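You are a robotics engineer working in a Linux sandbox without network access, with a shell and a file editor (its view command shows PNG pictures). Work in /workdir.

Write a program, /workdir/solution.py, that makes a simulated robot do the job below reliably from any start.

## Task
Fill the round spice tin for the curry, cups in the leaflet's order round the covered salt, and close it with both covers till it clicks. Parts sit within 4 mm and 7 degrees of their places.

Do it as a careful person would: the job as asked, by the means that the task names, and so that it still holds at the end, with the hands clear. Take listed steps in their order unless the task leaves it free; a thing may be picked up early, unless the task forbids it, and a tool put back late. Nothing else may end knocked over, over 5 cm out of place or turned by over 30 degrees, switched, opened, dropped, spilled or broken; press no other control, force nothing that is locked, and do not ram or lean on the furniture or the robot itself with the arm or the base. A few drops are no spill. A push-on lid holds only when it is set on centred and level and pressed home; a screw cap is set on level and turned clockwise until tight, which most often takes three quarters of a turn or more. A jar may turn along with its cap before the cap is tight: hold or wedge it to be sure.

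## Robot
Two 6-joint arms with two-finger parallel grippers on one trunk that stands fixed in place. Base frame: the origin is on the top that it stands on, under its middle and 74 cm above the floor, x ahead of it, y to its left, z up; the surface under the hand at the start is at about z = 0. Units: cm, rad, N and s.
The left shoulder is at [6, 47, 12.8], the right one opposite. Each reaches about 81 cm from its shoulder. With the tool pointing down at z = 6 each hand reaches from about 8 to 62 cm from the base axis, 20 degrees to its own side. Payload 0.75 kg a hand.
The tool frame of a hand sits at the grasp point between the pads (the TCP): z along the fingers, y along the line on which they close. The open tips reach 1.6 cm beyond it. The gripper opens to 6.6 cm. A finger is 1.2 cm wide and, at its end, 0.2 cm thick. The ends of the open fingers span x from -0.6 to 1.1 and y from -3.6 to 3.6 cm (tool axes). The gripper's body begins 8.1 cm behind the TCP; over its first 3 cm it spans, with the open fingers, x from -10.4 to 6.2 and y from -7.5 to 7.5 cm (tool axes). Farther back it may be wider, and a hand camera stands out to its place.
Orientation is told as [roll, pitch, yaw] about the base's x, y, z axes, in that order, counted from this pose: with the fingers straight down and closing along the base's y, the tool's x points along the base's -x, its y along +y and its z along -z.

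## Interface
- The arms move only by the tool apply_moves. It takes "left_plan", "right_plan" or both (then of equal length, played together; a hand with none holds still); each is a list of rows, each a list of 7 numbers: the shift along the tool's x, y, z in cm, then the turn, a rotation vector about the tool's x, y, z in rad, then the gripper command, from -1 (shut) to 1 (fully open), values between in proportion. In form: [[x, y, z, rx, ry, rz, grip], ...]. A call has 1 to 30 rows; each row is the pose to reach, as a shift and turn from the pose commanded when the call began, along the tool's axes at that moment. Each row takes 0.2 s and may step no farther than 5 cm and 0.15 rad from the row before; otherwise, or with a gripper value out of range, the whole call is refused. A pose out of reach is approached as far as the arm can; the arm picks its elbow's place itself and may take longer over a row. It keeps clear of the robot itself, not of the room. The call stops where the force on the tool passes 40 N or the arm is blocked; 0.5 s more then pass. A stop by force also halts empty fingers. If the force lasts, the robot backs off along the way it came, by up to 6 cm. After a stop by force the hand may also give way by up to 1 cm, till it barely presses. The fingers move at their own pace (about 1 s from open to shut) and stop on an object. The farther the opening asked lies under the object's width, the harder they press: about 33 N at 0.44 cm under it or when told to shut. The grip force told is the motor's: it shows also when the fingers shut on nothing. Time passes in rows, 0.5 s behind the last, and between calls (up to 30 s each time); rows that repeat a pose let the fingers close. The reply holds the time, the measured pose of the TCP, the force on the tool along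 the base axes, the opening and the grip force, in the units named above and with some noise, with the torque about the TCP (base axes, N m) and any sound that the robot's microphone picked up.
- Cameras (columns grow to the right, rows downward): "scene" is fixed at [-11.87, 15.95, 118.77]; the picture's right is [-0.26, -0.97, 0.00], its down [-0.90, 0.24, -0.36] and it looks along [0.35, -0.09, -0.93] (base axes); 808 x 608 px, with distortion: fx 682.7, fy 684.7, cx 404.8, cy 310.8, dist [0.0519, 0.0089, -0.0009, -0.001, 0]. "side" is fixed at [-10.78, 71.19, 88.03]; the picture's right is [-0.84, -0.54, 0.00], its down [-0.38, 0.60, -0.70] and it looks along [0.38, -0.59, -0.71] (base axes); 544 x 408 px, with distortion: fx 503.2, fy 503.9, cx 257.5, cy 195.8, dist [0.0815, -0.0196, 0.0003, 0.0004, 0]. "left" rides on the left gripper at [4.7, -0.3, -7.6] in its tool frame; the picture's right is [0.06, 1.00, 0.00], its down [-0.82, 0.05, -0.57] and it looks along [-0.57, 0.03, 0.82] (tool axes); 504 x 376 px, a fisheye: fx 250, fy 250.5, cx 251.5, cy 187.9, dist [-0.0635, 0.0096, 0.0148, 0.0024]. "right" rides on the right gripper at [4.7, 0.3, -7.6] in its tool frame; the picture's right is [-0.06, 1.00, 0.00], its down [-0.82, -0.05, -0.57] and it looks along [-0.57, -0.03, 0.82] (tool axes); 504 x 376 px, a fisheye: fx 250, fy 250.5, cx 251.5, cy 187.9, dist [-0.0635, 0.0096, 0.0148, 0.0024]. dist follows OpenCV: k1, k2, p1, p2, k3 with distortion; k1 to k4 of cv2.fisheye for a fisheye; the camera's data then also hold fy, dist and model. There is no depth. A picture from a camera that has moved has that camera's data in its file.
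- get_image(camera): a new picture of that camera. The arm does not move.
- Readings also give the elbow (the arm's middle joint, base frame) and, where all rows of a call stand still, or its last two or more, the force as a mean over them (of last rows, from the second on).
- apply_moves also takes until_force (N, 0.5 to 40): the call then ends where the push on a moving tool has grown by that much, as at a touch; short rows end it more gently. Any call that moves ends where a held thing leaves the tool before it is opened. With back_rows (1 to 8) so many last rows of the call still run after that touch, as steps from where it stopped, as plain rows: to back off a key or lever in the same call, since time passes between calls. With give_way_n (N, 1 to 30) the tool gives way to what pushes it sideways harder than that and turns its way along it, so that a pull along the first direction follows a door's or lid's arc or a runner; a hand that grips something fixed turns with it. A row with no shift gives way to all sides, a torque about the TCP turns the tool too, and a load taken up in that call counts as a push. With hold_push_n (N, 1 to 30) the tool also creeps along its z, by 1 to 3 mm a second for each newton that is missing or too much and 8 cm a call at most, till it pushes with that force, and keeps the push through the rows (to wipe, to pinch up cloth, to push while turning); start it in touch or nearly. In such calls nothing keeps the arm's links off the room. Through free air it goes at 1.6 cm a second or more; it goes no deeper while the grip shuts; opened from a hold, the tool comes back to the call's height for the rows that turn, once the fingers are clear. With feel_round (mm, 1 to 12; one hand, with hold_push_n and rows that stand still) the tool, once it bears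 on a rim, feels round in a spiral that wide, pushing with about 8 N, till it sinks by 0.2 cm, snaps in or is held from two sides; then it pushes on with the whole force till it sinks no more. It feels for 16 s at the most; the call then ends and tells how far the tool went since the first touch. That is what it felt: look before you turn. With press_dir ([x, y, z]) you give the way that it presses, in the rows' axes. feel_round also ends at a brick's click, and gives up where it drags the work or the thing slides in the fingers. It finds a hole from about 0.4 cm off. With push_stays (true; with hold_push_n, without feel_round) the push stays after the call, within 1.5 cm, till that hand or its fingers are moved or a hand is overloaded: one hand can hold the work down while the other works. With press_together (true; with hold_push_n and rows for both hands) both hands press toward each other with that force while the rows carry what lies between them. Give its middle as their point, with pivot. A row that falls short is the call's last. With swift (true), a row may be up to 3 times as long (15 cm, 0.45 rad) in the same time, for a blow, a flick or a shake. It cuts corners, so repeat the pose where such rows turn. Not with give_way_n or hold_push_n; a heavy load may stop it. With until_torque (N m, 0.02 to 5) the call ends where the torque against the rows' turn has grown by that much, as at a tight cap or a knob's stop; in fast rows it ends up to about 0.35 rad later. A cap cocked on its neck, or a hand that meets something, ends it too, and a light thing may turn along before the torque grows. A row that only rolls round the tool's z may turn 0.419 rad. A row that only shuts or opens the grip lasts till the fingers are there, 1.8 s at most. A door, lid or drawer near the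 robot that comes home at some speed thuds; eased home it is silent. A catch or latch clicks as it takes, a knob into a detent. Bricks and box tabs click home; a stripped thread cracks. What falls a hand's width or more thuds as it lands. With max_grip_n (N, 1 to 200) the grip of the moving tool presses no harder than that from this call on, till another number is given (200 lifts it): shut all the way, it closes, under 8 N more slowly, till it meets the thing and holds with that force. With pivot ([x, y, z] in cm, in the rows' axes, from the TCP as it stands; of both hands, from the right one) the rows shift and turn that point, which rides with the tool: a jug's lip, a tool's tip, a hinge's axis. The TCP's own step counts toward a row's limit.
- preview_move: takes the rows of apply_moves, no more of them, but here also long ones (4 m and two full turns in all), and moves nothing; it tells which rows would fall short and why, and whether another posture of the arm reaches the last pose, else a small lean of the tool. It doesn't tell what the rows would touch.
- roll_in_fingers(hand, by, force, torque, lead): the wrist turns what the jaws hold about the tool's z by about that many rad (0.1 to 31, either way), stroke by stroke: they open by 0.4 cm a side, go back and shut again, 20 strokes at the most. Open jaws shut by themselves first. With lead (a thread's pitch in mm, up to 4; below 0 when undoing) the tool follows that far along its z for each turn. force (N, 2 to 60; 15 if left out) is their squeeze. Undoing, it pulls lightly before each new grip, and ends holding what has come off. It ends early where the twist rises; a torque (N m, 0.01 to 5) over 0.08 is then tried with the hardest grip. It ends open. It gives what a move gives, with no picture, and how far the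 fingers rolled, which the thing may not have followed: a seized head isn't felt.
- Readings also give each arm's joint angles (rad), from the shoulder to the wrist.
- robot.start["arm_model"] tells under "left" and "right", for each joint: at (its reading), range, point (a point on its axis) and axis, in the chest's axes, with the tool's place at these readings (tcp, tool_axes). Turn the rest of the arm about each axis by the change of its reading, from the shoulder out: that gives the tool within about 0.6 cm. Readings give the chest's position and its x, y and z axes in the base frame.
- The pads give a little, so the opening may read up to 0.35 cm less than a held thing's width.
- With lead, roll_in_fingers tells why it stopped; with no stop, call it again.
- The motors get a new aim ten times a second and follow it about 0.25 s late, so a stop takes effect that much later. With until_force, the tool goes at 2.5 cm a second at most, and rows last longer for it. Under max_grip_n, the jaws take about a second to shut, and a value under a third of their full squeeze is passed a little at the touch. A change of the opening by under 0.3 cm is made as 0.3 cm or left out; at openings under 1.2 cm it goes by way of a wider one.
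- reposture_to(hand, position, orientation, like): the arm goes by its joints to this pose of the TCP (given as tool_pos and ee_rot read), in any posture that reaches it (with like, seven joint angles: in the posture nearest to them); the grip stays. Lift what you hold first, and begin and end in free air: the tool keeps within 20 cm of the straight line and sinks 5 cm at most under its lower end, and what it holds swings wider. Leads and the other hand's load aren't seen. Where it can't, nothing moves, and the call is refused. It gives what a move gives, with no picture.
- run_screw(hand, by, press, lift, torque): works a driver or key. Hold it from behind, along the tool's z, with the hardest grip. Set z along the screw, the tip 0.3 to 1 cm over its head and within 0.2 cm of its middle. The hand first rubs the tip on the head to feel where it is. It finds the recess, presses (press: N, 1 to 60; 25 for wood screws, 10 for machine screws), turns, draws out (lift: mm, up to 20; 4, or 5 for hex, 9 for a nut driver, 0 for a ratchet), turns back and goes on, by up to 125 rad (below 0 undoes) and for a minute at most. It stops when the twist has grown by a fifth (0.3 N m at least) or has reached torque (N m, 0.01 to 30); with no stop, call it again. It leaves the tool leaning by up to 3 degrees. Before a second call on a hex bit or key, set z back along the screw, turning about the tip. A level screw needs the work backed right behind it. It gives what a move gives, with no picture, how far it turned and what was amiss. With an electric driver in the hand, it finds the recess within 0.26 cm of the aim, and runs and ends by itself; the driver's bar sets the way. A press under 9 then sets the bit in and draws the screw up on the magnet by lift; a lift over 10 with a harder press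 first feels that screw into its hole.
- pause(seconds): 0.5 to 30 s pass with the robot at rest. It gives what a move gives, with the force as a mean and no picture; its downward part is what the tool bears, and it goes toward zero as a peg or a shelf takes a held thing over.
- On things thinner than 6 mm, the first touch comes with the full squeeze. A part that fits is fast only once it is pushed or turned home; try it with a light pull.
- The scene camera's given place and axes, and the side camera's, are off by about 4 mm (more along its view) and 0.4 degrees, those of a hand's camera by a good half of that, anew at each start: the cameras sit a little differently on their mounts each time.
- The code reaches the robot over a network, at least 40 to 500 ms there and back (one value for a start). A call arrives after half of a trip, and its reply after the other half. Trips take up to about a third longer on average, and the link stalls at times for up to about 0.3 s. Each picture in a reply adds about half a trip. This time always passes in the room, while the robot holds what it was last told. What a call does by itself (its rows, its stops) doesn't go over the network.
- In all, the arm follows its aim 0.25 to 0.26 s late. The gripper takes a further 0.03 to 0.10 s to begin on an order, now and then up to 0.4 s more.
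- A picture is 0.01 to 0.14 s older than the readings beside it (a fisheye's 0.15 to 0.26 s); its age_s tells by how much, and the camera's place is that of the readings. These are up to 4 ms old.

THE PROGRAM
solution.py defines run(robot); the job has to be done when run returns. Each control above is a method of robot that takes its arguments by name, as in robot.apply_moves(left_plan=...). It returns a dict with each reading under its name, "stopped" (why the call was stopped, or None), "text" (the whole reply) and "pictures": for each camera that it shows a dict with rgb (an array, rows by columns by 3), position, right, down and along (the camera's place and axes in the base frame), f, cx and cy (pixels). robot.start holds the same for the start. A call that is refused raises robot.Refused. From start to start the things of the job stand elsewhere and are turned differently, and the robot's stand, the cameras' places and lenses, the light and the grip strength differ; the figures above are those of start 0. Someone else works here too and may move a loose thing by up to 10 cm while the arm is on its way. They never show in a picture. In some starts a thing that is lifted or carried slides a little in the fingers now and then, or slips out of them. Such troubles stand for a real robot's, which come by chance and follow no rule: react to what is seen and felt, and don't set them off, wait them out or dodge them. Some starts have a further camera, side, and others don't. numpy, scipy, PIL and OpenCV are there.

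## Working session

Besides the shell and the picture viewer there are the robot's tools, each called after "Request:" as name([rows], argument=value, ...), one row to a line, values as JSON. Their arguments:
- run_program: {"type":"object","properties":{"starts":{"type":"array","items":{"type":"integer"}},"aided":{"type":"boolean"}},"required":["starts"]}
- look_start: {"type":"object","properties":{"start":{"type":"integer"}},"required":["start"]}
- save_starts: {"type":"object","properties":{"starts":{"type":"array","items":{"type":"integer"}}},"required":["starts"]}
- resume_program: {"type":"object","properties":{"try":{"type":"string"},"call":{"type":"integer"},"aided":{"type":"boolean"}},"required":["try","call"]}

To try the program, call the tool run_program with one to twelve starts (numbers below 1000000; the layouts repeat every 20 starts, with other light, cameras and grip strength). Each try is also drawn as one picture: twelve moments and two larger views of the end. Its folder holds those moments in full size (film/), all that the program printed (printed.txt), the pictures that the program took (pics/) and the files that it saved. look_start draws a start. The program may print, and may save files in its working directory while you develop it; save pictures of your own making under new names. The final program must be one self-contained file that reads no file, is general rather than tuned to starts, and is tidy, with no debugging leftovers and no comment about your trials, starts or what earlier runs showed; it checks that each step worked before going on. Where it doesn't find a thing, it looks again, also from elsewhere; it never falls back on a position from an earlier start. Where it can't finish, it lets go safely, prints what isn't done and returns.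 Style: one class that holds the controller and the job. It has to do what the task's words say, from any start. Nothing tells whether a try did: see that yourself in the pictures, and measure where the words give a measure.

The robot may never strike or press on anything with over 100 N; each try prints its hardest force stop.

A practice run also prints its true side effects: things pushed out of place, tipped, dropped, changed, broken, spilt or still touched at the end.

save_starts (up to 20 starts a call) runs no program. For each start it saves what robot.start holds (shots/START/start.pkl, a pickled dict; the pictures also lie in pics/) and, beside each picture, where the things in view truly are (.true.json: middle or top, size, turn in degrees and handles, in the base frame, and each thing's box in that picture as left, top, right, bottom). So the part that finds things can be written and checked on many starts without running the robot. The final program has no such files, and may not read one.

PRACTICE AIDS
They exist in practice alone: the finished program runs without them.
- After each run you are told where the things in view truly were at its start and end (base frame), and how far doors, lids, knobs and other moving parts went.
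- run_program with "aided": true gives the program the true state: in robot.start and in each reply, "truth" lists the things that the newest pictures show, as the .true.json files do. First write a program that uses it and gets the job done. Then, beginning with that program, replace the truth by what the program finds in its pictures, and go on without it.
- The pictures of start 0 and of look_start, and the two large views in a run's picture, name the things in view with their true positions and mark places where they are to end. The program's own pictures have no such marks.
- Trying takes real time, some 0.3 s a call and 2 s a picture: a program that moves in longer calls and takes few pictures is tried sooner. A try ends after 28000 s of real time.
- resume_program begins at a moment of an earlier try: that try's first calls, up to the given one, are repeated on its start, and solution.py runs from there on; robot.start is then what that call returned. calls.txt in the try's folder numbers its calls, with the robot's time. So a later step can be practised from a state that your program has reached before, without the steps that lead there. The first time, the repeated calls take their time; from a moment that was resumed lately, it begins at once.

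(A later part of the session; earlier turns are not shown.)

```bash
cd /workdir; cat src/2_model.py
```

```text
class SpiceTinJob:
    """The controller and the job."""

    def __init__(self, robot):
        self.robot = robot
        self.reading = robot.start
        self.fixed_cameras = [name for name in robot.start["pictures"] if name not in HANDS]
        self.state, self.covariance = np.zeros(0), np.zeros((0, 0))
        self.arms = {hand: self.make_arm(hand) for hand in HANDS}
        self.camera_slots = {name: self.add_state([0.5] * 3 + [0.006] * 3) for name in self.fixed_cameras}
        self.things = {name: Record(name=name, shape=shape, slot=self.add_state([1.0, 1.0]), z=0.0, where=None,
                                    lost_at=None, clicked=False, failed=[]) for name, shape in SHAPES.items()}
        self.tin, self.turn_slot = self.things[TIN], self.add_state([0.1])[0]
        self.leaflet, self.surveyed = None, False
        self.seat_votes, self.seats_read = 0, False
        self.clicks, self.upset = 0, False

    # ---- Arms and their errors

    def add_state(self, spreads):
        """Add unknowns to the filter and return their indices."""
        first = len(self.state)
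        self.state = np.r_[self.state, np.zeros(len(spreads))]
        self.covariance = np.pad(self.covariance, (0, len(spreads)))
        slot = np.arange(first, len(self.state))
        self.covariance[slot, slot] = np.square(spreads)
        return slot

    def make_arm(self, hand):
        start = self.robot.start
        model, chest, picture = start["arm_model"][hand], np.array(start["chest position"]), start["pictures"][hand]
        place, axes = self.read_pose(hand)
        points = np.array(model["point"])[JOINTS] + chest
        arm = Record(
            hand=hand, zero=np.array(model["at"])[JOINTS], limits=np.array(model["range"])[JOINTS], points=points,
            directions=np.array(model["axis"])[JOINTS], shoulder=points[1], tcp=np.array(model["tcp"]) + chest,
            tool=Rotation.from_matrix(np.array(model["tool_axes"]).T).as_matrix(),
            lens=axes.T @ (picture["position"] - place), lens_axes=axes.T @ self.picture_axes(picture),
            lens_error=np.zeros(3), command=(place, axes), grip=1.0, bias=np.zeros(6), play=np.zeros(6),
            last_seen=None, held=None, calibrated=False,
            joint_slot=self.add_state(np.radians([1.3, 1.1, 1.1, 3.0, 2.2, 1.2])),
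            base_slot=self.add_state([0.25] * 3), lens_slot=self.add_state([0.08] * 3 + [0.003] * 3),
            local_slot=self.add_state([0.1] * 3 + [0.004] * 3))
        # The joints' errors largely cancel at the fingertips.
        block = np.ix_(arm.joint_slot, arm.joint_slot)
        moves = self.forward(arm, arm.zero)[2][:3]
        self.covariance[block] = np.linalg.inv(np.linalg.inv(self.covariance[block]) + moves.T @ moves / 0.7 ** 2)
        return arm

    def read_pose(self, hand):
        axes = Rotation.from_euler("xyz", self.reading[hand + "_ee_rot"]).as_matrix() @ POINTING_DOWN
        return np.array(self.reading[hand + "_tool_pos"]), axes

    def read_joints(self, arm):
        return np.array(self.reading[arm.hand + "_joint angles"])[JOINTS]

    def opening(self, arm):
        return self.reading[arm.hand + "_opening"]

    @staticmethod
    def forward(arm, joints):
        """Place, axes and Jacobian of the tool, and the points of the joints."""
        axes, shift, points, directions = np.eye(3), np.zeros(3), [], []
        for point, direction, angle in zip(arm.points, arm.directions, joints - arm.zero):
            points.append(axes @ point + shift)
            directions.append(axes @ direction)
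            axes = axes @ turn(direction * angle)
            shift = points[-1] - axes @ point
        place, points, directions = axes @ arm.tcp + shift, np.array(points), np.array(directions)
        return place, axes @ arm.tool, np.vstack([np.cross(directions, place - points).T, directions.T]), points

    def inverse(self, arm, place, axes, joints):
        """Joint angles near `joints` that give this pose, or None."""
        weights = np.array([1, 1, 1, 20, 20, 20])
        for _ in range(40):
            at, at_axes, jacobian, _ = self.forward(arm, joints)
            error = np.r_[place - at, turn_vector(axes @ at_axes.T)] * weights
            if np.abs(error).max() < 2e-3:
                return joints
            jacobian = jacobian * weights[:, None]
            step = np.linalg.solve(jacobian.T @ jacobian + 0.01 * np.eye(6), jacobian.T @ error)
            joints = joints + step * min(1, 0.3 / np.abs(step).max())
        return None

    def exact_joints(self, arm):
        """The joint readings, refined by the reading of the tool's pose."""
        joints = self.inverse(arm, *self.read_pose(arm.hand), self.read_joints(arm))
        return self.read_joints(arm) if joints is None else joints

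    def corrected(self, arm, place, axes, joints, state):
        """The true pose that belongs to a read one."""
        read = self.forward(arm, joints)
        true = self.forward(arm, joints + state[arm.joint_slot])
        local = state[arm.local_slot]
        return (place + true[0] - read[0] + state[arm.base_slot] + local[:3],
                turn(local[3:]) @ true[1] @ read[1].T @ axes)

    def tool_pose(self, arm):
        return self.corrected(arm, *self.read_pose(arm.hand), self.read_joints(arm), self.state)

    def joints_for(self, arm, place, axes, near):
        """Joint readings at which the tool truly has this pose, or None."""
        error, local = self.state[arm.joint_slot], self.state[arm.local_slot]
        joints = self.inverse(arm, place - self.state[arm.base_slot] - local[:3], turn(-local[3:]) @ axes,
                              near + error)
        return None if joints is None else joints - error

    # ---- Pictures

    @staticmethod
    def picture_axes(picture):
        return Rotation.from_matrix(np.array([picture["right"], picture["down"], picture["along"]]).T).as_matrix()

    def take(self, camera):
        reply = self.robot.get_image(camera=camera)
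        self.listen(reply)
        return self.make_view(camera, reply["pictures"][camera])

    def make_view(self, camera, picture):
        """A picture with its camera, and with the features that the finders use."""
        rgb = picture["rgb"].astype(np.float32)
        soft = cv2.GaussianBlur(rgb, (0, 0), 0.7)
        blue = (soft[..., 2] - soft[..., 0]) / (soft[..., 2] + soft[..., 0] + 20)
        table = np.median(soft[blue >= min(0.14, np.percentile(blue, 98))], axis=0)
        view = Record(
            camera=camera, arm=self.arms.get(camera), fisheye=picture["model"] == "fisheye", dist=picture["dist"],
            focal=np.array([picture["f"], picture["fy"]]), centre=np.array([picture["cx"], picture["cy"]]),
            read=(np.array(picture["position"]), self.picture_axes(picture)), table=table,
            red=rgb[..., 0].copy(), white=rgb.min(2), bright=rgb.max(2), colour=np.log((soft + 8) / (table + 8)),
            blue=np.clip(blue / max((table[2] - table[0]) / (table[2] + table[0] + 20), 0.1), 0, 1))
        if view.arm:
            view.joints = self.read_joints(view.arm)
            self.loosen(view.arm, view.joints)
        if view.arm and not view.arm.calibrated and self.opening(view.arm) > FULLY_OPEN - 0.2:
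            self.calibrate_lens(view)
        view.place, view.axes = self.camera_pose(view, self.state)
        self.mask_robot(view)
        return view

    def loosen(self, arm, joints):
        """Forget an arm's local error as far as it has moved since its last picture."""
        if arm.last_seen is not None:
            keep = 0.97 * np.exp(-np.linalg.norm(joints - arm.last_seen))
            slot = arm.local_slot
            self.state[slot] *= keep
            self.covariance[slot] *= keep
            self.covariance[:, slot] *= keep
            self.covariance[slot, slot] += (1 - keep ** 2) * np.square([0.1] * 3 + [0.004] * 3)
        arm.last_seen = joints

    def camera_pose(self, view, state):
        place, axes = view.read
        arm = view.arm
        if arm is None:
            error = state[self.camera_slots[view.camera]]
            return place + error[:3], turn(error[3:]) @ axes
        axes = axes @ arm.lens_axes.T
        place, axes = self.corrected(arm, place - axes @ arm.lens, axes, view.joints, state)
        lens, lens_axes = self.lens_pose(arm, state)
        return place + axes @ lens, axes @ lens_axes

    @staticmethod
    def lens_pose(arm, state):
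        """The pose of a hand's camera in the tool frame."""
        error = state[arm.lens_slot]
        return arm.lens + arm.lens_error + error[:3], turn(error[3:]) @ arm.lens_axes

    def camera_jacobian(self, view, state):
        """How the camera shifts and turns with each unknown."""
        arm = view.arm
        slots = np.r_[arm.joint_slot, arm.base_slot, arm.lens_slot, arm.local_slot] if arm \
            else self.camera_slots[view.camera]
        place, axes = self.camera_pose(view, state)
        jacobian = np.zeros((6, len(state)))
        for index in slots:
            nudged = state.copy()
            nudged[index] += 1e-4
            moved, turned = self.camera_pose(view, nudged)
            jacobian[:, index] = np.r_[moved - place, turn_vector(turned @ axes.T)] / 1e-4
        return jacobian

    @staticmethod
    def mask(view, pixels):
        hull = cv2.convexHull(np.round(pixels).astype(np.int32))
        cv2.fillConvexPoly(view.clear, hull, 0)
        cv2.polylines(view.clear, [hull], True, 0, 5)

    def mask_robot(self, view):
        """Mark the pixels that are inside the picture and not covered by the robot."""
        height, width = view.red.shape
        view.clear = np.pad(np.ones((height - 10, width - 10), np.uint8), 5)
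        if view.arm:
            rows, columns = np.indices((height, width))
            view.clear[np.hypot(columns - view.centre[0], rows - view.centre[1]) > 1.02 * view.focal[0]] = 0
            opening, (lens, lens_axes) = self.opening(view.arm), self.lens_pose(view.arm, self.state)
            for side in (-1, 1):
                outer = finger_points(opening, side)
                inner = outer * [1, 0, 1] + [0, TIP[1] + side * opening / 2, 0]
                self.mask(view, to_pixels(view, (np.vstack([outer, inner]) - lens) @ lens_axes))
            return
        cube = box([-1, 1], [-1, 1], [-1, 1])
        for arm in self.arms.values():
            place, axes = self.tool_pose(arm)
            joints = self.forward(arm, self.read_joints(arm))[3]
            self.mask(view, project(view, place + hand_points(self.opening(arm)) @ axes.T))
            for first, second in ((1, 2), (2, 4)):
                self.mask(view, project(view, np.vstack([joints[first] + 3 * cube, joints[second] + 3 * cube])))

    def calibrate_lens(self, view):
        """Find where a hand's camera sits on its mount, from the outline of the open fingers."""
        arm, half = view.arm, self.opening(view.arm) / 2
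        back, across = np.linspace(0.3, 3.6, 12), np.linspace(0.05, 0.6, 8)
        lines = []
        for side in (-1, 1):
            inside = np.array([0.3, side * half, 0.6])
            lines += [(np.c_[-0.143 - 0.304 * back, TIP[1] + side * (half + 0.07 * back), TIP[2] - back], inside),
                      (box(across, [TIP[1] + side * half], [TIP[2]]), inside),
                      (np.c_[0.8 + 0.2 * back, TIP[1] + side * (half + 0.377 + 0.43 * back), TIP[2] - back], inside)]
        points = np.vstack([line for line, _ in lines])

        def pixels_of(tool_points, error):
            return to_pixels(view, (tool_points - arm.lens - error) @ arm.lens_axes)

        def misses(error):
            return np.r_[((pixels_of(points, error) - edges) * normals).sum(1) * found, 1.2 * error]

        error = np.zeros(3)
        for reach in (18, 12, 6, 3, 2):
            normals = np.vstack([outward_normals(pixels_of(line, error), pixels_of(inside, error), closed=False)
                                 for line, inside in lines])
            edges, found = find_edges(view, pixels_of(points, error), normals, reach, "finger")
            error = least_squares(misses, error, loss="cauchy", f_scale=max(0.4, reach / 4)).x
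        if np.mean(found & (np.abs(misses(error)[:-3]) < 1)) > 0.75:
            arm.lens_error, arm.calibrated = error, True

    # ---- Measuring the parts

    def seat_of(self, thing, state):
        """Where a part belongs, seen from the tin's middle."""
        if thing.name not in CUPS[1:]:
            return np.zeros(3)
        return SEAT_PITCH * level(state[self.turn_slot] - self.leaflet.order.index(thing.name) * np.pi / 3)

    def place_of(self, thing, state=None):
        """The middle of a part's underside. In the tin, the filter holds only how far it is off its seat."""
        state = self.state if state is None else state
        place = np.r_[state[thing.slot], thing.z]
        return place + self.place_of(self.tin, state) + self.seat_of(thing, state) if thing.where == "tin" else place

    def reset(self, slot, values, spread):
        self.state[slot] = values
        self.covariance[slot] = 0
        self.covariance[:, slot] = 0
        self.covariance[slot, slot] = spread ** 2

    def put_on_table(self, thing, place, spread):
        self.reset(thing.slot, place[:2], spread)
        thing.where, thing.z = "table", 0.0

    def put_in_tin(self, thing):
        """Map a part in its seat, and allow for the tin having been nudged."""
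        self.reset(thing.slot, 0, 0.12)
        thing.where, thing.z = "tin", RESTING_HEIGHT[thing.name]
        self.covariance[self.tin.slot, self.tin.slot] += 0.12 ** 2
        self.covariance[self.turn_slot, self.turn_slot] += 0.012 ** 2

    def lose(self, thing, near=None):
        thing.lost_at = self.place_of(thing) if near is None else near
        thing.where = None

    def standing(self):
        return [thing for thing in self.things.values() if thing.where in ("table", "tin")]

    def in_sight(self, view, points, owner=None):
        """Which points show in the picture, hidden neither by the robot nor by another part."""
        seen, heights = sample(view.clear, project(view, points), cv2.INTER_NEAREST) > 0, points[..., 2:]
        seen &= unit(view.place - points)[..., 2] > 0.25
        for other in self.standing():
            top, radius = other.z + other.shape.body, other.shape.radius
            if other is owner or top < heights.max() + 0.1:
                continue
            start = (points - self.place_of(other))[..., :2]
            ray = (view.place - points)[..., :2] * (top - heights) / (view.place[2] - heights)
            share = np.clip(-(start * ray).sum(-1) / ((ray * ray).sum(-1) + 1e-9), 0, 1)
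            crosses = np.linalg.norm(start + ray * share[..., None], axis=-1) < radius + 0.1
            if other.name == TIN:
                crosses &= np.linalg.norm([start, start + ray], axis=-1).max(0) > radius - 0.5
            seen &= ~crosses
        return seen

    def against_table(self, view, points):
< truncated lines 292-311 >
...]
            view.place, view.axes = self.camera_pose(view, state)
            rows, misses, weights, scales = [], [], [], []
            for index, thing in enumerate(things):
                count = 120 if thing.shape.radius > 5 else 48
                points = self.place_of(thing, state) + circle(*thing.shape.ring, count)
                pixels, seen = project(view, points), self.in_sight(view, points, thing)
                shares.pop(thing.name, None)
                if seen.sum() < count / 5 or np.ptp(pixels, axis=0).min() < 16:
                    continue
                normals = outward_normals(pixels, pixels.mean(0))[seen]
                points, pixels = points[seen], pixels[seen]
                slope = np.stack([((project(view, points + 0.01 * axis) - pixels) * normals).sum(1) / 0.01
                                  for axis in np.eye(3)], 1)
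                row = np.zeros((len(points), len(prior)))
                row[:, :size] = -np.c_[slope, np.cross(points - view.place, slope)] @ camera
                row[:, thing.slot] = slope[:, :2]
                if thing.where == "tin":
                    row[:, self.tin.slot] = slope[:, :2]
                    row[:, self.turn_slot] = slope @ np.cross(UP, self.seat_of(thing, state))
                spread = np.sqrt(((row[:, :size] @ covariance) * row[:, :size]).sum(1).max())
                reach = min(max(3 * spread + 1.5, 0.55 * reaches.get(thing.name, 0), 2), 26)
                if reach > 0.8 * np.ptp(pixels, axis=0).max():
                    continue
                reaches[thing.name] = reach
                on_table = self.against_table(view, points) & (thing.where == "table")
                edges, found = find_edges(view, pixels, normals, reach, thing.shape.edge, on_table)
                row[:, size + index] = 1
                miss = ((edges - pixels) * normals).sum(1) - change[size + index]
                noise = 0.4 + 0.025 * np.linalg.norm(slope, axis=1).mean()
                shares[thing.name] = np.mean(found & (np.abs(miss) < 0.4 + 1.3 * noise))
                rows.append(row[found])
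                misses.append(miss[found] + row[found] @ change)
                weights.append(np.full(found.sum(), 16 / count / noise ** 2))
                scales.append(np.full(found.sum(), max(0.6, reach / 4)))
            if not rows:
                break
            rows, misses, weights, scales = (np.concatenate(part) for part in (rows, misses, weights, scales))
            for attempt in range(5):
                trust = weights / (1 + ((misses - rows @ change) / scales / (1 if attempt else 3)) ** 2)
                information = prior + rows.T @ (rows * trust[:, None])
                change = np.linalg.solve(information, rows.T @ (misses * trust))
            covariance = np.linalg.inv(information)[:size, :size]
        return self.state + change[:size], (covariance + covariance.T) / 2, shares

    def measure(self, view):
        """Update the filter from a picture. Returns the names seen in their places and those missed there."""
        things, missed = self.standing(), set()
        for thing in things:
            self.covariance[thing.slot, thing.slot] += 0.01 ** 2
        while True:
            state, covariance, shares = self.fit_map(view, things)
            poor = {name for name, share in shares.items() if share < 0.45}
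            if not poor:
                break
            worst = min(shares.values())
            missed |= {name for name in poor if shares[name] < worst + 0.15}
            things = [thing for thing in things if thing.name not in missed]
        self.state, self.covariance = state, covariance
        view.place, view.axes = self.camera_pose(view, state)
        return set(shares), missed

    def measure_held(self, view):
        """See whether the held part has slid or turned between the pads since it was gripped."""
        held, field = view.arm.held, edge_field(view, 0.4)
        camera = Record(**vars(view))
        camera.place, camera.axes = self.lens_pose(view.arm, self.state)
        offset, up = held.gripped

        def poses(changes):
            turns = Rotation.from_rotvec(changes[:, 3:] * [0, 1, 0])
            return TIP + changes[:, :3] + turns.apply(offset - TIP), turns.apply(up)

        def score(changes):
            agreed, shown = edge_support(camera, field, held.thing.name, *poses(changes), 32)
            return agreed / (shown + 0.2) - 0.08 * np.log1p(((changes / [0.1, 0.04, 0.15, 0.025]) ** 2).sum(1))

        spreads = np.array([0.25, 0.04, 0.4, 0.1])
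        starts = np.random.default_rng(0).normal(size=(2000, 4)) * spreads * np.linspace(0, 1.5, 2000)[:, None]
        (held.offset,), (held.up,) = poses(climb(score, starts, spreads / 3, 6)[:1])

    def find_pose(self, thing, spot, views):
        """Search near a spot for a part that may lie any way. Returns the best score, the place and the axis."""
        shape, random, count = thing.shape, np.random.default_rng(0), 12000

        def poses(guesses):
            ups = unit(guesses[:, 3:])
            return guesses[:, :3] - ups * shape.body / 2, ups

        def sag(ups):
            return shape.radius * np.hypot(ups[:, 0], ups[:, 1]) + shape.body / 2 * np.abs(ups[:, 2])

        def scorer(blur, points):
            fields = [edge_field(view, blur) for view in views]

            def score(guesses):
                places, ups = poses(guesses)
                agreed, shown = sum(edge_support(view, field, thing.name, places, ups, points)
                                    for view, field in zip(views, fields))
                alike, faced = sum(colour_support(view, thing.name, places, ups) for view in views)
                sunk = np.maximum(sag(ups) - guesses[:, 2], shape.body / 2 - self.clearance(guesses[:, None, :3], thing))
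                return agreed / (shown + 0.5) + 0.5 * alike / (faced + 1) - np.maximum(sunk - 0.4, 0)
            return score

        tilts = random.choice([0, 0, np.pi / 2, np.pi / 2, np.pi], count) if shape.radius < 5 else np.zeros(count)
        tilts += random.normal(size=count) * random.choice([0.1, 0.4], count)
        azimuths = random.uniform(0, 2 * np.pi, count)
        ups = np.c_[np.sin(tilts) * np.cos(azimuths), np.sin(tilts) * np.sin(azimuths), np.cos(tilts)]
        heights = sag(ups) + random.uniform(0, 7, count) * random.integers(2, size=count)
        guesses = np.c_[spot[:2] + random.normal(size=(count, 2)) * random.choice([1.5, 4], (count, 1)), heights, ups]
        spreads = np.r_[[0.7] * 3, [0.7 / shape.radius] * 3]
        guesses = climb(scorer(3, 16), guesses, spreads, 5)
        score = scorer(0.7, 32)
        best = climb(score, guesses, spreads / 3, 6)[:1]
        (place,), (up,) = poses(best)
        return score(best)[0], place, up

    def find_discs(self, view, height, inner, outer):
        """Places, the likeliest first, where the blue top shows round the outer radius and not within the inner."""
        cell = 0.2 if outer < 5 else 0.4
        xs, ys = np.arange(-22, 84, cell), np.arange(-84, 84, cell)
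        pixels = project(view, box(xs, ys, [height])).reshape(len(xs), len(ys), 2)
        clear = sample(view.clear, pixels, cv2.INTER_NEAREST).astype(np.float32)
        table = np.clip(sample(view.blue, pixels) * 2.5 - 0.5, 0, 1) * clear
        span, gap = int((outer + 2) / cell), 1.25 * cell
        radii = cell * np.hypot(*np.mgrid[-span:span + 1, -span:span + 1])

        def table_share(low, high):
            kernel = ((radii > low) & (radii < high)).astype(np.float32)
            kernel /= kernel.sum()
            shown = cv2.filter2D(clear, -1, kernel)
            return cv2.filter2D(table, -1, kernel) / np.maximum(shown, 0.01), shown

        outside, shown = table_share(outer + gap, outer + 3 * gap)
        edge, (inside, shown_inside) = table_share(inner - 3 * gap, inner - gap / 2)[0], table_share(0, inner - gap)
        score = (outside - edge - inside) * (np.minimum(shown, shown_inside) > 0.6)
        least = 0.6 if inner == outer else 0.35
        peaks = np.argwhere((score > least) & (score == cv2.dilate(score, np.ones((span, span), np.uint8))))
        return [np.array([xs[i], ys[j], 0.0]) for i, j in sorted(peaks, key=lambda peak: -score[tuple(peak)])]

    @staticmethod
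    def colours_on(view, centre, radii, count=24):
        """Colours that show on some level circles round a point."""
        pixels = project(view, centre + np.vstack([circle(radius, 0, count) for radius in radii]))
        return sample(view.colour, pixels)[sample(view.clear, pixels, cv2.INTER_NEAREST) > 0]

    def identify(self, view, place, name):
        """Whether the round thing at this place has the colours of that part."""
        shape = SHAPES[name]
        body = self.colours_on(view, place + 0.85 * shape.body * UP, np.array([0.45, 0.55, 0.65]) * shape.radius)
        if len(body) < 30:
            return False
        body = np.median(body, axis=0)
        if shape is CUP:
            middle = self.colours_on(view, place + 2.9 * UP, np.arange(0.3, 1.9, 0.3)).mean(1)
            knob = name in (SALT, "split gram") and np.percentile(middle, 3) < np.median(middle) - 0.45
            nearest = min(CUP_COLOURS, key=lambda spice: colour_distance(body, CUP_COLOURS[spice]))
            return nearest == name and colour_distance(body, CUP_COLOURS[name]) < 0.4 and not knob
        if name == TIN and any(thing.where == "tin" for thing in self.things.values()):
            return True
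        if colour_distance(body - body.mean(), STEEL - STEEL.mean()) > 0.2 or body.mean() < -0.45:
            return False
        if name == TIN:
            floor = [self.colours_on(view, place + 5.6 * UP, [radius], 48).mean(1) for radius in range(3, 8)]
            return np.percentile(np.abs(np.diff(np.concatenate(floor))), 70) > 0.062
        knob = self.colours_on(view, place + (shape.height - 0.4) * UP, [0.1 * shape.width, 0.25 * shape.width])
        if len(knob) < 24:
            return False
        knob = np.median(knob, axis=0) - body
        if name == FLAT_COVER:
            return knob[0] - knob[2] > 0.45
        return knob.mean() < (-0.7 if name == DOME else -0.3)

    def discover(self, view, names):
        """Look for these parts anywhere on the table in one picture. Maps and returns those that are found."""
        discs, found = {}, set()
        for name in names:
            thing, shape = self.things[name], SHAPES[name]
            others = [other for other in self.standing() if other.where == "table"
                      and (other.name not in names or other.name in found)]
            if shape.ring not in discs:
                discs[shape.ring] = self.find_discs(view, shape.ring[1], shape.radius, shape.radius)
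            for place in discs[shape.ring]:
                if any(np.linalg.norm(place - self.place_of(other)) < max(shape.radius, other.shape.radius)
                       for other in others) or not self.identify(view, place, name):
                    continue
                before = self.state.copy(), self.covariance.copy(), thing.where, thing.z
                self.put_on_table(thing, place, 0.8)
                state, covariance, shares = self.fit_map(view, [thing])
                if shares.get(name, 0) > 0.55:
                    self.state, self.covariance = state, covariance
                    found.add(name)
                    break
                self.state, self.covariance, thing.where, thing.z = before
            view.place, view.axes = self.camera_pose(view, self.state)
        return found

    def read_leaflet(self, view):
        """Find the leaflet and read the spices clockwise from its top."""
        names = list(DISC_COLOURS)
        distances = np.stack([colour_distance(view.colour, DISC_COLOURS[name]) for name in names], -1)
        likeness = np.exp(-(distances / 0.4) ** 2) * view.clear[..., None]
        slope = np.array([np.sin(LEAFLET.lean), 0, np.cos(LEAFLET.lean)])
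        face = np.array([slope, [0, -1, 0], [0, 0, 0]])
        discs = np.vstack([np.zeros(3), circle(LEAFLET.pitch, 0, 6)]) + [LEAFLET.centre[1], -LEAFLET.centre[0], 0]
        spots = (discs[:, None] + circle(0.85 * LEAFLET.disc, 0, 8)) @ face

        def match(poses):
            cos, sin = np.cos(poses[:, 2, None, None]), np.sin(poses[:, 2, None, None])
            points = np.stack(np.broadcast_arrays(poses[:, 0, None, None] + cos * spots[..., 0] - sin * spots[..., 1],
                                                  poses[:, 1, None, None] + sin * spots[..., 0] + cos * spots[..., 1],
                                                  spots[..., 2]), -1)
            pixels = project(view, points).reshape(len(poses), -1, 2)
            return np.stack([sample(likeness[..., k].copy(), pixels).reshape(len(poses), 7, -1).mean(2)
                             for k in range(len(names))], -1)

        def best_of(poses):
            return poses[match(poses).max(1).sum(1).argmax()]

        pose = best_of(np.array([best_of(box(np.arange(35, 85, 1.5), np.arange(-40, 40, 1.5), [yaw]))
                                 for yaw in np.arange(-0.6, 0.61, 0.15)]))
        for step in (0.6, 0.25):
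            pose = best_of(pose + step * box(range(-3, 4), range(-3, 4), 0.08 * np.arange(-3, 4)))
        table = match(pose[None])[0]
        slots, spices = linear_sum_assignment(-table)
        if names[spices[0]] == SALT and table[slots, spices].min() > 0.3:
            self.leaflet = Record(place=np.r_[pose[:2], 0], yaw=pose[2], order=[names[k] for k in spices[1:]])

    def seat_pattern(self, view):
        """How well the rims of the six outer seats show for each half degree that the tin may be turned."""
        steps = np.linspace(-10, 10, 201)
        points = self.place_of(self.tin) + box(steps, steps, [SEAT_HEIGHT]).reshape(201, 201, 3)
        shown = self.in_sight(view, points)
        shade = np.log(np.maximum(sample(view.white, project(view, points), cv2.INTER_CUBIC), 0) + 20)
        sharp = cv2.GaussianBlur(shade, (0, 0), 0.65)
        along_x, along_y = np.gradient(sharp)
        edges = (along_x + 1j * along_y) ** 2 / (along_x ** 2 + along_y ** 2 + 0.02 ** 2)
        ridges = np.clip((sharp - cv2.GaussianBlur(shade, (0, 0), 1.5)) / 0.04, -1, 1)
        features = np.float32(np.dstack([edges.real, edges.imag, ridges, shown]) * shown[..., None])
        rays, centres = circle(1, 0, 48), circle(SEAT_PITCH, 0, 720)[:, None]

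        def on_rims(radius):
            return sample(features, 100 + 10 * (centres + radius * rays)[..., 1::-1])

        band, crest = np.mean([on_rims(radius) for radius in np.arange(2.55, 3.4, 0.1)], 0), on_rims(SEAT_RADIUS)
        radial = (rays[:, 0] + 1j * rays[:, 1]) ** 2
        score = band[..., 0] * radial.real + band[..., 1] * radial.imag + crest[..., 2]
        counts = band[..., 3].reshape(6, 120, -1).sum((0, 2))
        return score.reshape(6, 120, -1).sum((0, 2)) / (counts + 30) * (counts.mean() / 288) ** 2
```

```bash
cd /workdir; cat src/3_motion.py
```

```text
    # ---- Room to move

    def clearance(self, points, ignored=None, walk_in=True):
        """Least gap between each set of points and all that stands about. A set begins with a fingertip."""
        heights = points[..., 2]

        def off(centre):
            return np.linalg.norm(points[..., :2] - centre[:2], axis=-1)

        gaps = [np.where(heights < 0.3, heights, 99), corner_gap(off(np.zeros(2)) - 5.8, heights - 9), off(np.zeros(2)) - 3]
        for arm in self.arms.values():
            gaps += [corner_gap(off(arm.shoulder) - 11, heights - 2), corner_gap(off(arm.shoulder) - 9.8, heights - 18)]
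        for thing in self.standing():
            if thing is ignored:
                continue
            shape, away, above = thing.shape, off(self.place_of(thing)), heights - thing.z
            gap = corner_gap(away - shape.radius, above - shape.body)
            if thing.name == TIN and walk_in:
                within = np.minimum(corner_gap(TIN_BORE - away, above - shape.body),
                                    corner_gap(LEDGE_RADIUS - away, above - LEDGE_TOP))
                gap = np.where(away[..., :1] < shape.radius, within, gap)
            elif shape.height > shape.body:
                gap = np.minimum(gap, corner_gap(away - shape.width / 2, above - shape.height))
            gaps.append(gap)
        if self.leaflet:
            local = (points - self.leaflet.place) @ turn(self.leaflet.yaw * UP)
            in_front = local[..., 2] * np.sin(LEAFLET.lean) - local[..., 0] * np.cos(LEAFLET.lean)
            gaps.append(np.max([in_front, np.abs(local[..., 1]) - LEAFLET.half_width, heights - LEAFLET.height,
                                local[..., 0] - LEAFLET.depth], axis=0) - 1)
        return np.min(gaps, axis=(0, -1))

    @staticmethod
    def held_points(arm):
        """Points on the held part, in the tool frame."""
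        held, shape = arm.held, arm.held.thing.shape
        outline = np.vstack([circle(shape.radius, height, 36) for height in (0, shape.body)])
        return held.offset + outline @ np.array([np.cross([0, 1, 0], held.up), [0, 1, 0], held.up])

    def load_points(self, arm):
        """Points on the hand and on what it holds, in the tool frame."""
        if not arm.held:
            return hand_points(FULLY_OPEN)
        return np.vstack([hand_points(arm.held.thing.shape.width), self.held_points(arm)])

    def posture(self, arm, pose, near=None):
        """Joint readings for a pose that is comfortably within reach, or None."""
        wrist = pose[0] - WRIST * pose[1][:, 2] - arm.shoulder
        if np.linalg.norm(wrist) > REACH + 0.5:
            return None
        if near is None:
            first = bearing(arm.tcp - arm.shoulder)
            roll = wrap(heading_of(pose[1]) - bearing(wrist)) - wrap(heading_of(arm.tool) - first)
            near = arm.zero.copy()
            near[0] += np.sign(arm.directions[0, 2]) * wrap(bearing(wrist) - first)
            near[5] += np.sign(arm.directions[5, 2]) * roll
        joints = self.joints_for(arm, *pose, near)
        if joints is None or np.any(joints < arm.limits[:, 0] + 0.06) or np.any(joints > arm.limits[:, 1] - 0.06):
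            return None
        return joints if joints[2] > 0.35 and joints[4] > 0.3 else None

    @staticmethod
    def sweep(arm, start, goal, pull, rise):
        """Poses from start to goal that swing round the shoulder, drawn in and raised on the way."""
        def polar(pose):
            ray, heading = pose[0] - arm.shoulder, heading_of(pose[1])
            azimuth = bearing(ray)
            roll = wrap(heading - bearing(ray - WRIST * pose[1][:, 2]))
            return np.r_[np.hypot(*ray[:2]), azimuth, pose[0][2], azimuth + roll + wrap(heading - azimuth - roll),
                         turn_vector(turn(-heading * UP) @ pose[1] @ POINTING_DOWN)]

        def pose_at(share):
            radius, azimuth, height, heading, *tilt = first + share * (last - first)
            bulge = np.sqrt(max(np.sin(np.pi * share), 0))
            place = arm.shoulder * [1, 1, 0] + (radius - pull * bulge) * level(azimuth) + (height + rise * bulge) * UP
            return place, turn(heading * UP) @ turn(tilt) @ POINTING_DOWN

        first, last = polar(start), polar(goal)
        shares = (1 - np.cos(np.linspace(0, np.pi, 25))) / 2
        poses = [pose_at(share) for share in shares]
        lengths = np.cumsum([0] + [distance(*pair) + 1e-6 for pair in zip(poses, poses[1:])])
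        pace = 2.6 if arm.held else 3.3
        return [pose_at(share) for share in np.interp(eased(lengths[-1], pace) * lengths[-1], lengths, shares)]

    # ---- Moving

    def send(self, arm, rows, **options):
        try:
            self.reading = self.robot.apply_moves(**{arm.hand + "_plan": np.array(rows).tolist()}, **options)
        except self.robot.Refused as refusal:
            raise Trouble(f"a move was refused: {refusal}") from refusal
        self.listen(self.reading)

    def listen(self, reply):
        self.clicks += any(sound in str(reply.get("heard")) for sound in ("snap", "click"))

    def follow(self, arm, poses, rest=2, free=True, fine=False):
        """Lead the tool through these poses, a row each.

        Each joint is aimed past its goal by its friction, except in a fine correction.
        After a move in free air, what the joints fell short by is added to later aims.
        """
        joints, aims = self.exact_joints(arm), [arm.command]
        for pose in poses:
            wanted = self.joints_for(arm, *pose, joints)
            if wanted is None:
                raise Trouble(f"the {arm.hand} hand can't reach that far")
            if not fine:
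                lag = FRICTION_LAG + LAG_BY_REACH * np.linalg.norm((pose[0] - arm.shoulder)[:2])
                arm.play = np.clip(arm.play + 6 * (wanted - joints), -lag, lag)
            joints = wanted
            last, aim = aims[-1], self.forward(arm, wanted + arm.bias + arm.play)[:2]
            count = int(distance(last, aim) / 3.7) + 1
            aims += [blend(last, aim, (k + 1) / count) for k in range(count)]
        aims = aims[1:] + [aims[-1]] * rest
        for first in range(0, len(aims), 30):
            self.aim(arm, aims[first:first + 30])
        if free:
            arm.bias = np.clip(wanted + arm.bias - self.exact_joints(arm), -0.04, 0.04)

    def aim(self, arm, aims):
        """Command these poses in one call, and check that it ran as asked."""
        place, axes = arm.command
        self.send(arm, [np.r_[(at - place) @ axes, turn_vector(axes.T @ at_axes), arm.grip] for at, at_axes in aims])
        arm.command = aims[-1]
        if self.reading["stopped"]:
            arm.command, arm.play, arm.bias = self.read_pose(arm.hand), np.zeros(6), np.zeros(6)
            raise Trouble(self.reading["stopped"])
        if "out of reach" in self.reading["text"]:
            arm.command = self.forward(arm, self.exact_joints(arm) + arm.bias + arm.play)[:2]
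            raise Trouble(f"the {arm.hand} hand fell short of its goal")

    def glide(self, arm, goal, pace=1.5, **options):
        """Move straight to a pose."""
        start = self.tool_pose(arm)
        self.follow(arm, [blend(start, goal, share) for share in eased(distance(start, goal), pace)], **options)

    def bear_down(self, arm, pose, force):
        """Stay at a pose and push straight down: each joint is aimed off by what it gives under that force."""
        joints = self.joints_for(arm, *pose, self.read_joints(arm))
        give = COMPLIANCE * force * self.forward(arm, joints)[2][2]
        aim = self.forward(arm, joints + arm.bias + arm.play - give)[:2]
        self.aim(arm, [blend(arm.command, aim, share) for share in (0.25, 0.5, 0.75, 1, 1, 1)])

    def centre(self, arm, goal, within):
        """Correct the tool's place till it is this near the goal across, and near enough in height."""
        for _ in range(8):
            place, axes = self.tool_pose(arm)
            miss = goal[0] - place
            if not -0.5 < miss[2] < 0.3 or distance((goal[0], axes), goal) > 0.6:
                self.glide(arm, goal)
            elif np.hypot(*miss[:2]) > within:
                self.follow(arm, [(place + miss * [1, 1, 0], axes)], fine=True)
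            else:
                return

    def travel(self, arm, goal):
        """Go to a pose over the top of all that stands about."""
        start, points = self.tool_pose(arm), self.load_points(arm)

        def gaps(poses):
            return self.clearance(np.array([place + points @ axes.T for place, axes in poses]))

        needed = min(1.2, gaps([start, goal]).min() - 0.3)
        for pull, rise in ((0, 0), (0, 2), (3, 2), (6, 3), (10, 4), (-4, 3), (15, 8), (-8, 8)):
            poses, joints = self.sweep(arm, start, goal, pull, rise), self.read_joints(arm)
            if gaps(poses).min() < needed:
                continue
            for pose in poses[1:]:
                joints = self.posture(arm, pose, joints)
                if joints is None:
                    break
            else:
                self.follow(arm, poses)
                return
        raise Trouble(f"the {arm.hand} arm has no free way")

    @staticmethod
    def grip_for(opening):
        return 2 * min(opening / FULLY_OPEN, 1) - 1

    def set_fingers(self, arm, opening, **options):
        arm.grip = self.grip_for(opening)
        self.send(arm, [[0] * 6 + [arm.grip]] * 3, **options)

    def rise(self, arm, margin=0.0):
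        """Lift the hand and its load to the height at which they pass over all parts."""
        place, axes = self.tool_pose(arm)
        top = max([CARRY_HEIGHT] + [thing.z + thing.shape.height + 1.8 for thing in self.standing()])
        lift = (top + margin - (place + self.load_points(arm) @ axes.T)[:, 2].min()) * UP
        if lift[2] < 0.8:
            return
        for pull in (0, 0.5, 1, 2, 4):
            goal = place + lift - pull * level(bearing(place - arm.shoulder)), axes
            if self.posture(arm, goal, self.read_joints(arm)) is not None:
                break
        self.glide(arm, goal, pace=1.2)

    def park(self, arm):
        side = np.sign(arm.shoulder[1])
        goal = arm.shoulder * [1, 1, 0] + 24 * level(0.2 * side) + 22 * UP, tool_axes(-0.3 * side, 0)
        if distance(self.tool_pose(arm), goal) > 4:
            self.travel(arm, goal)
```

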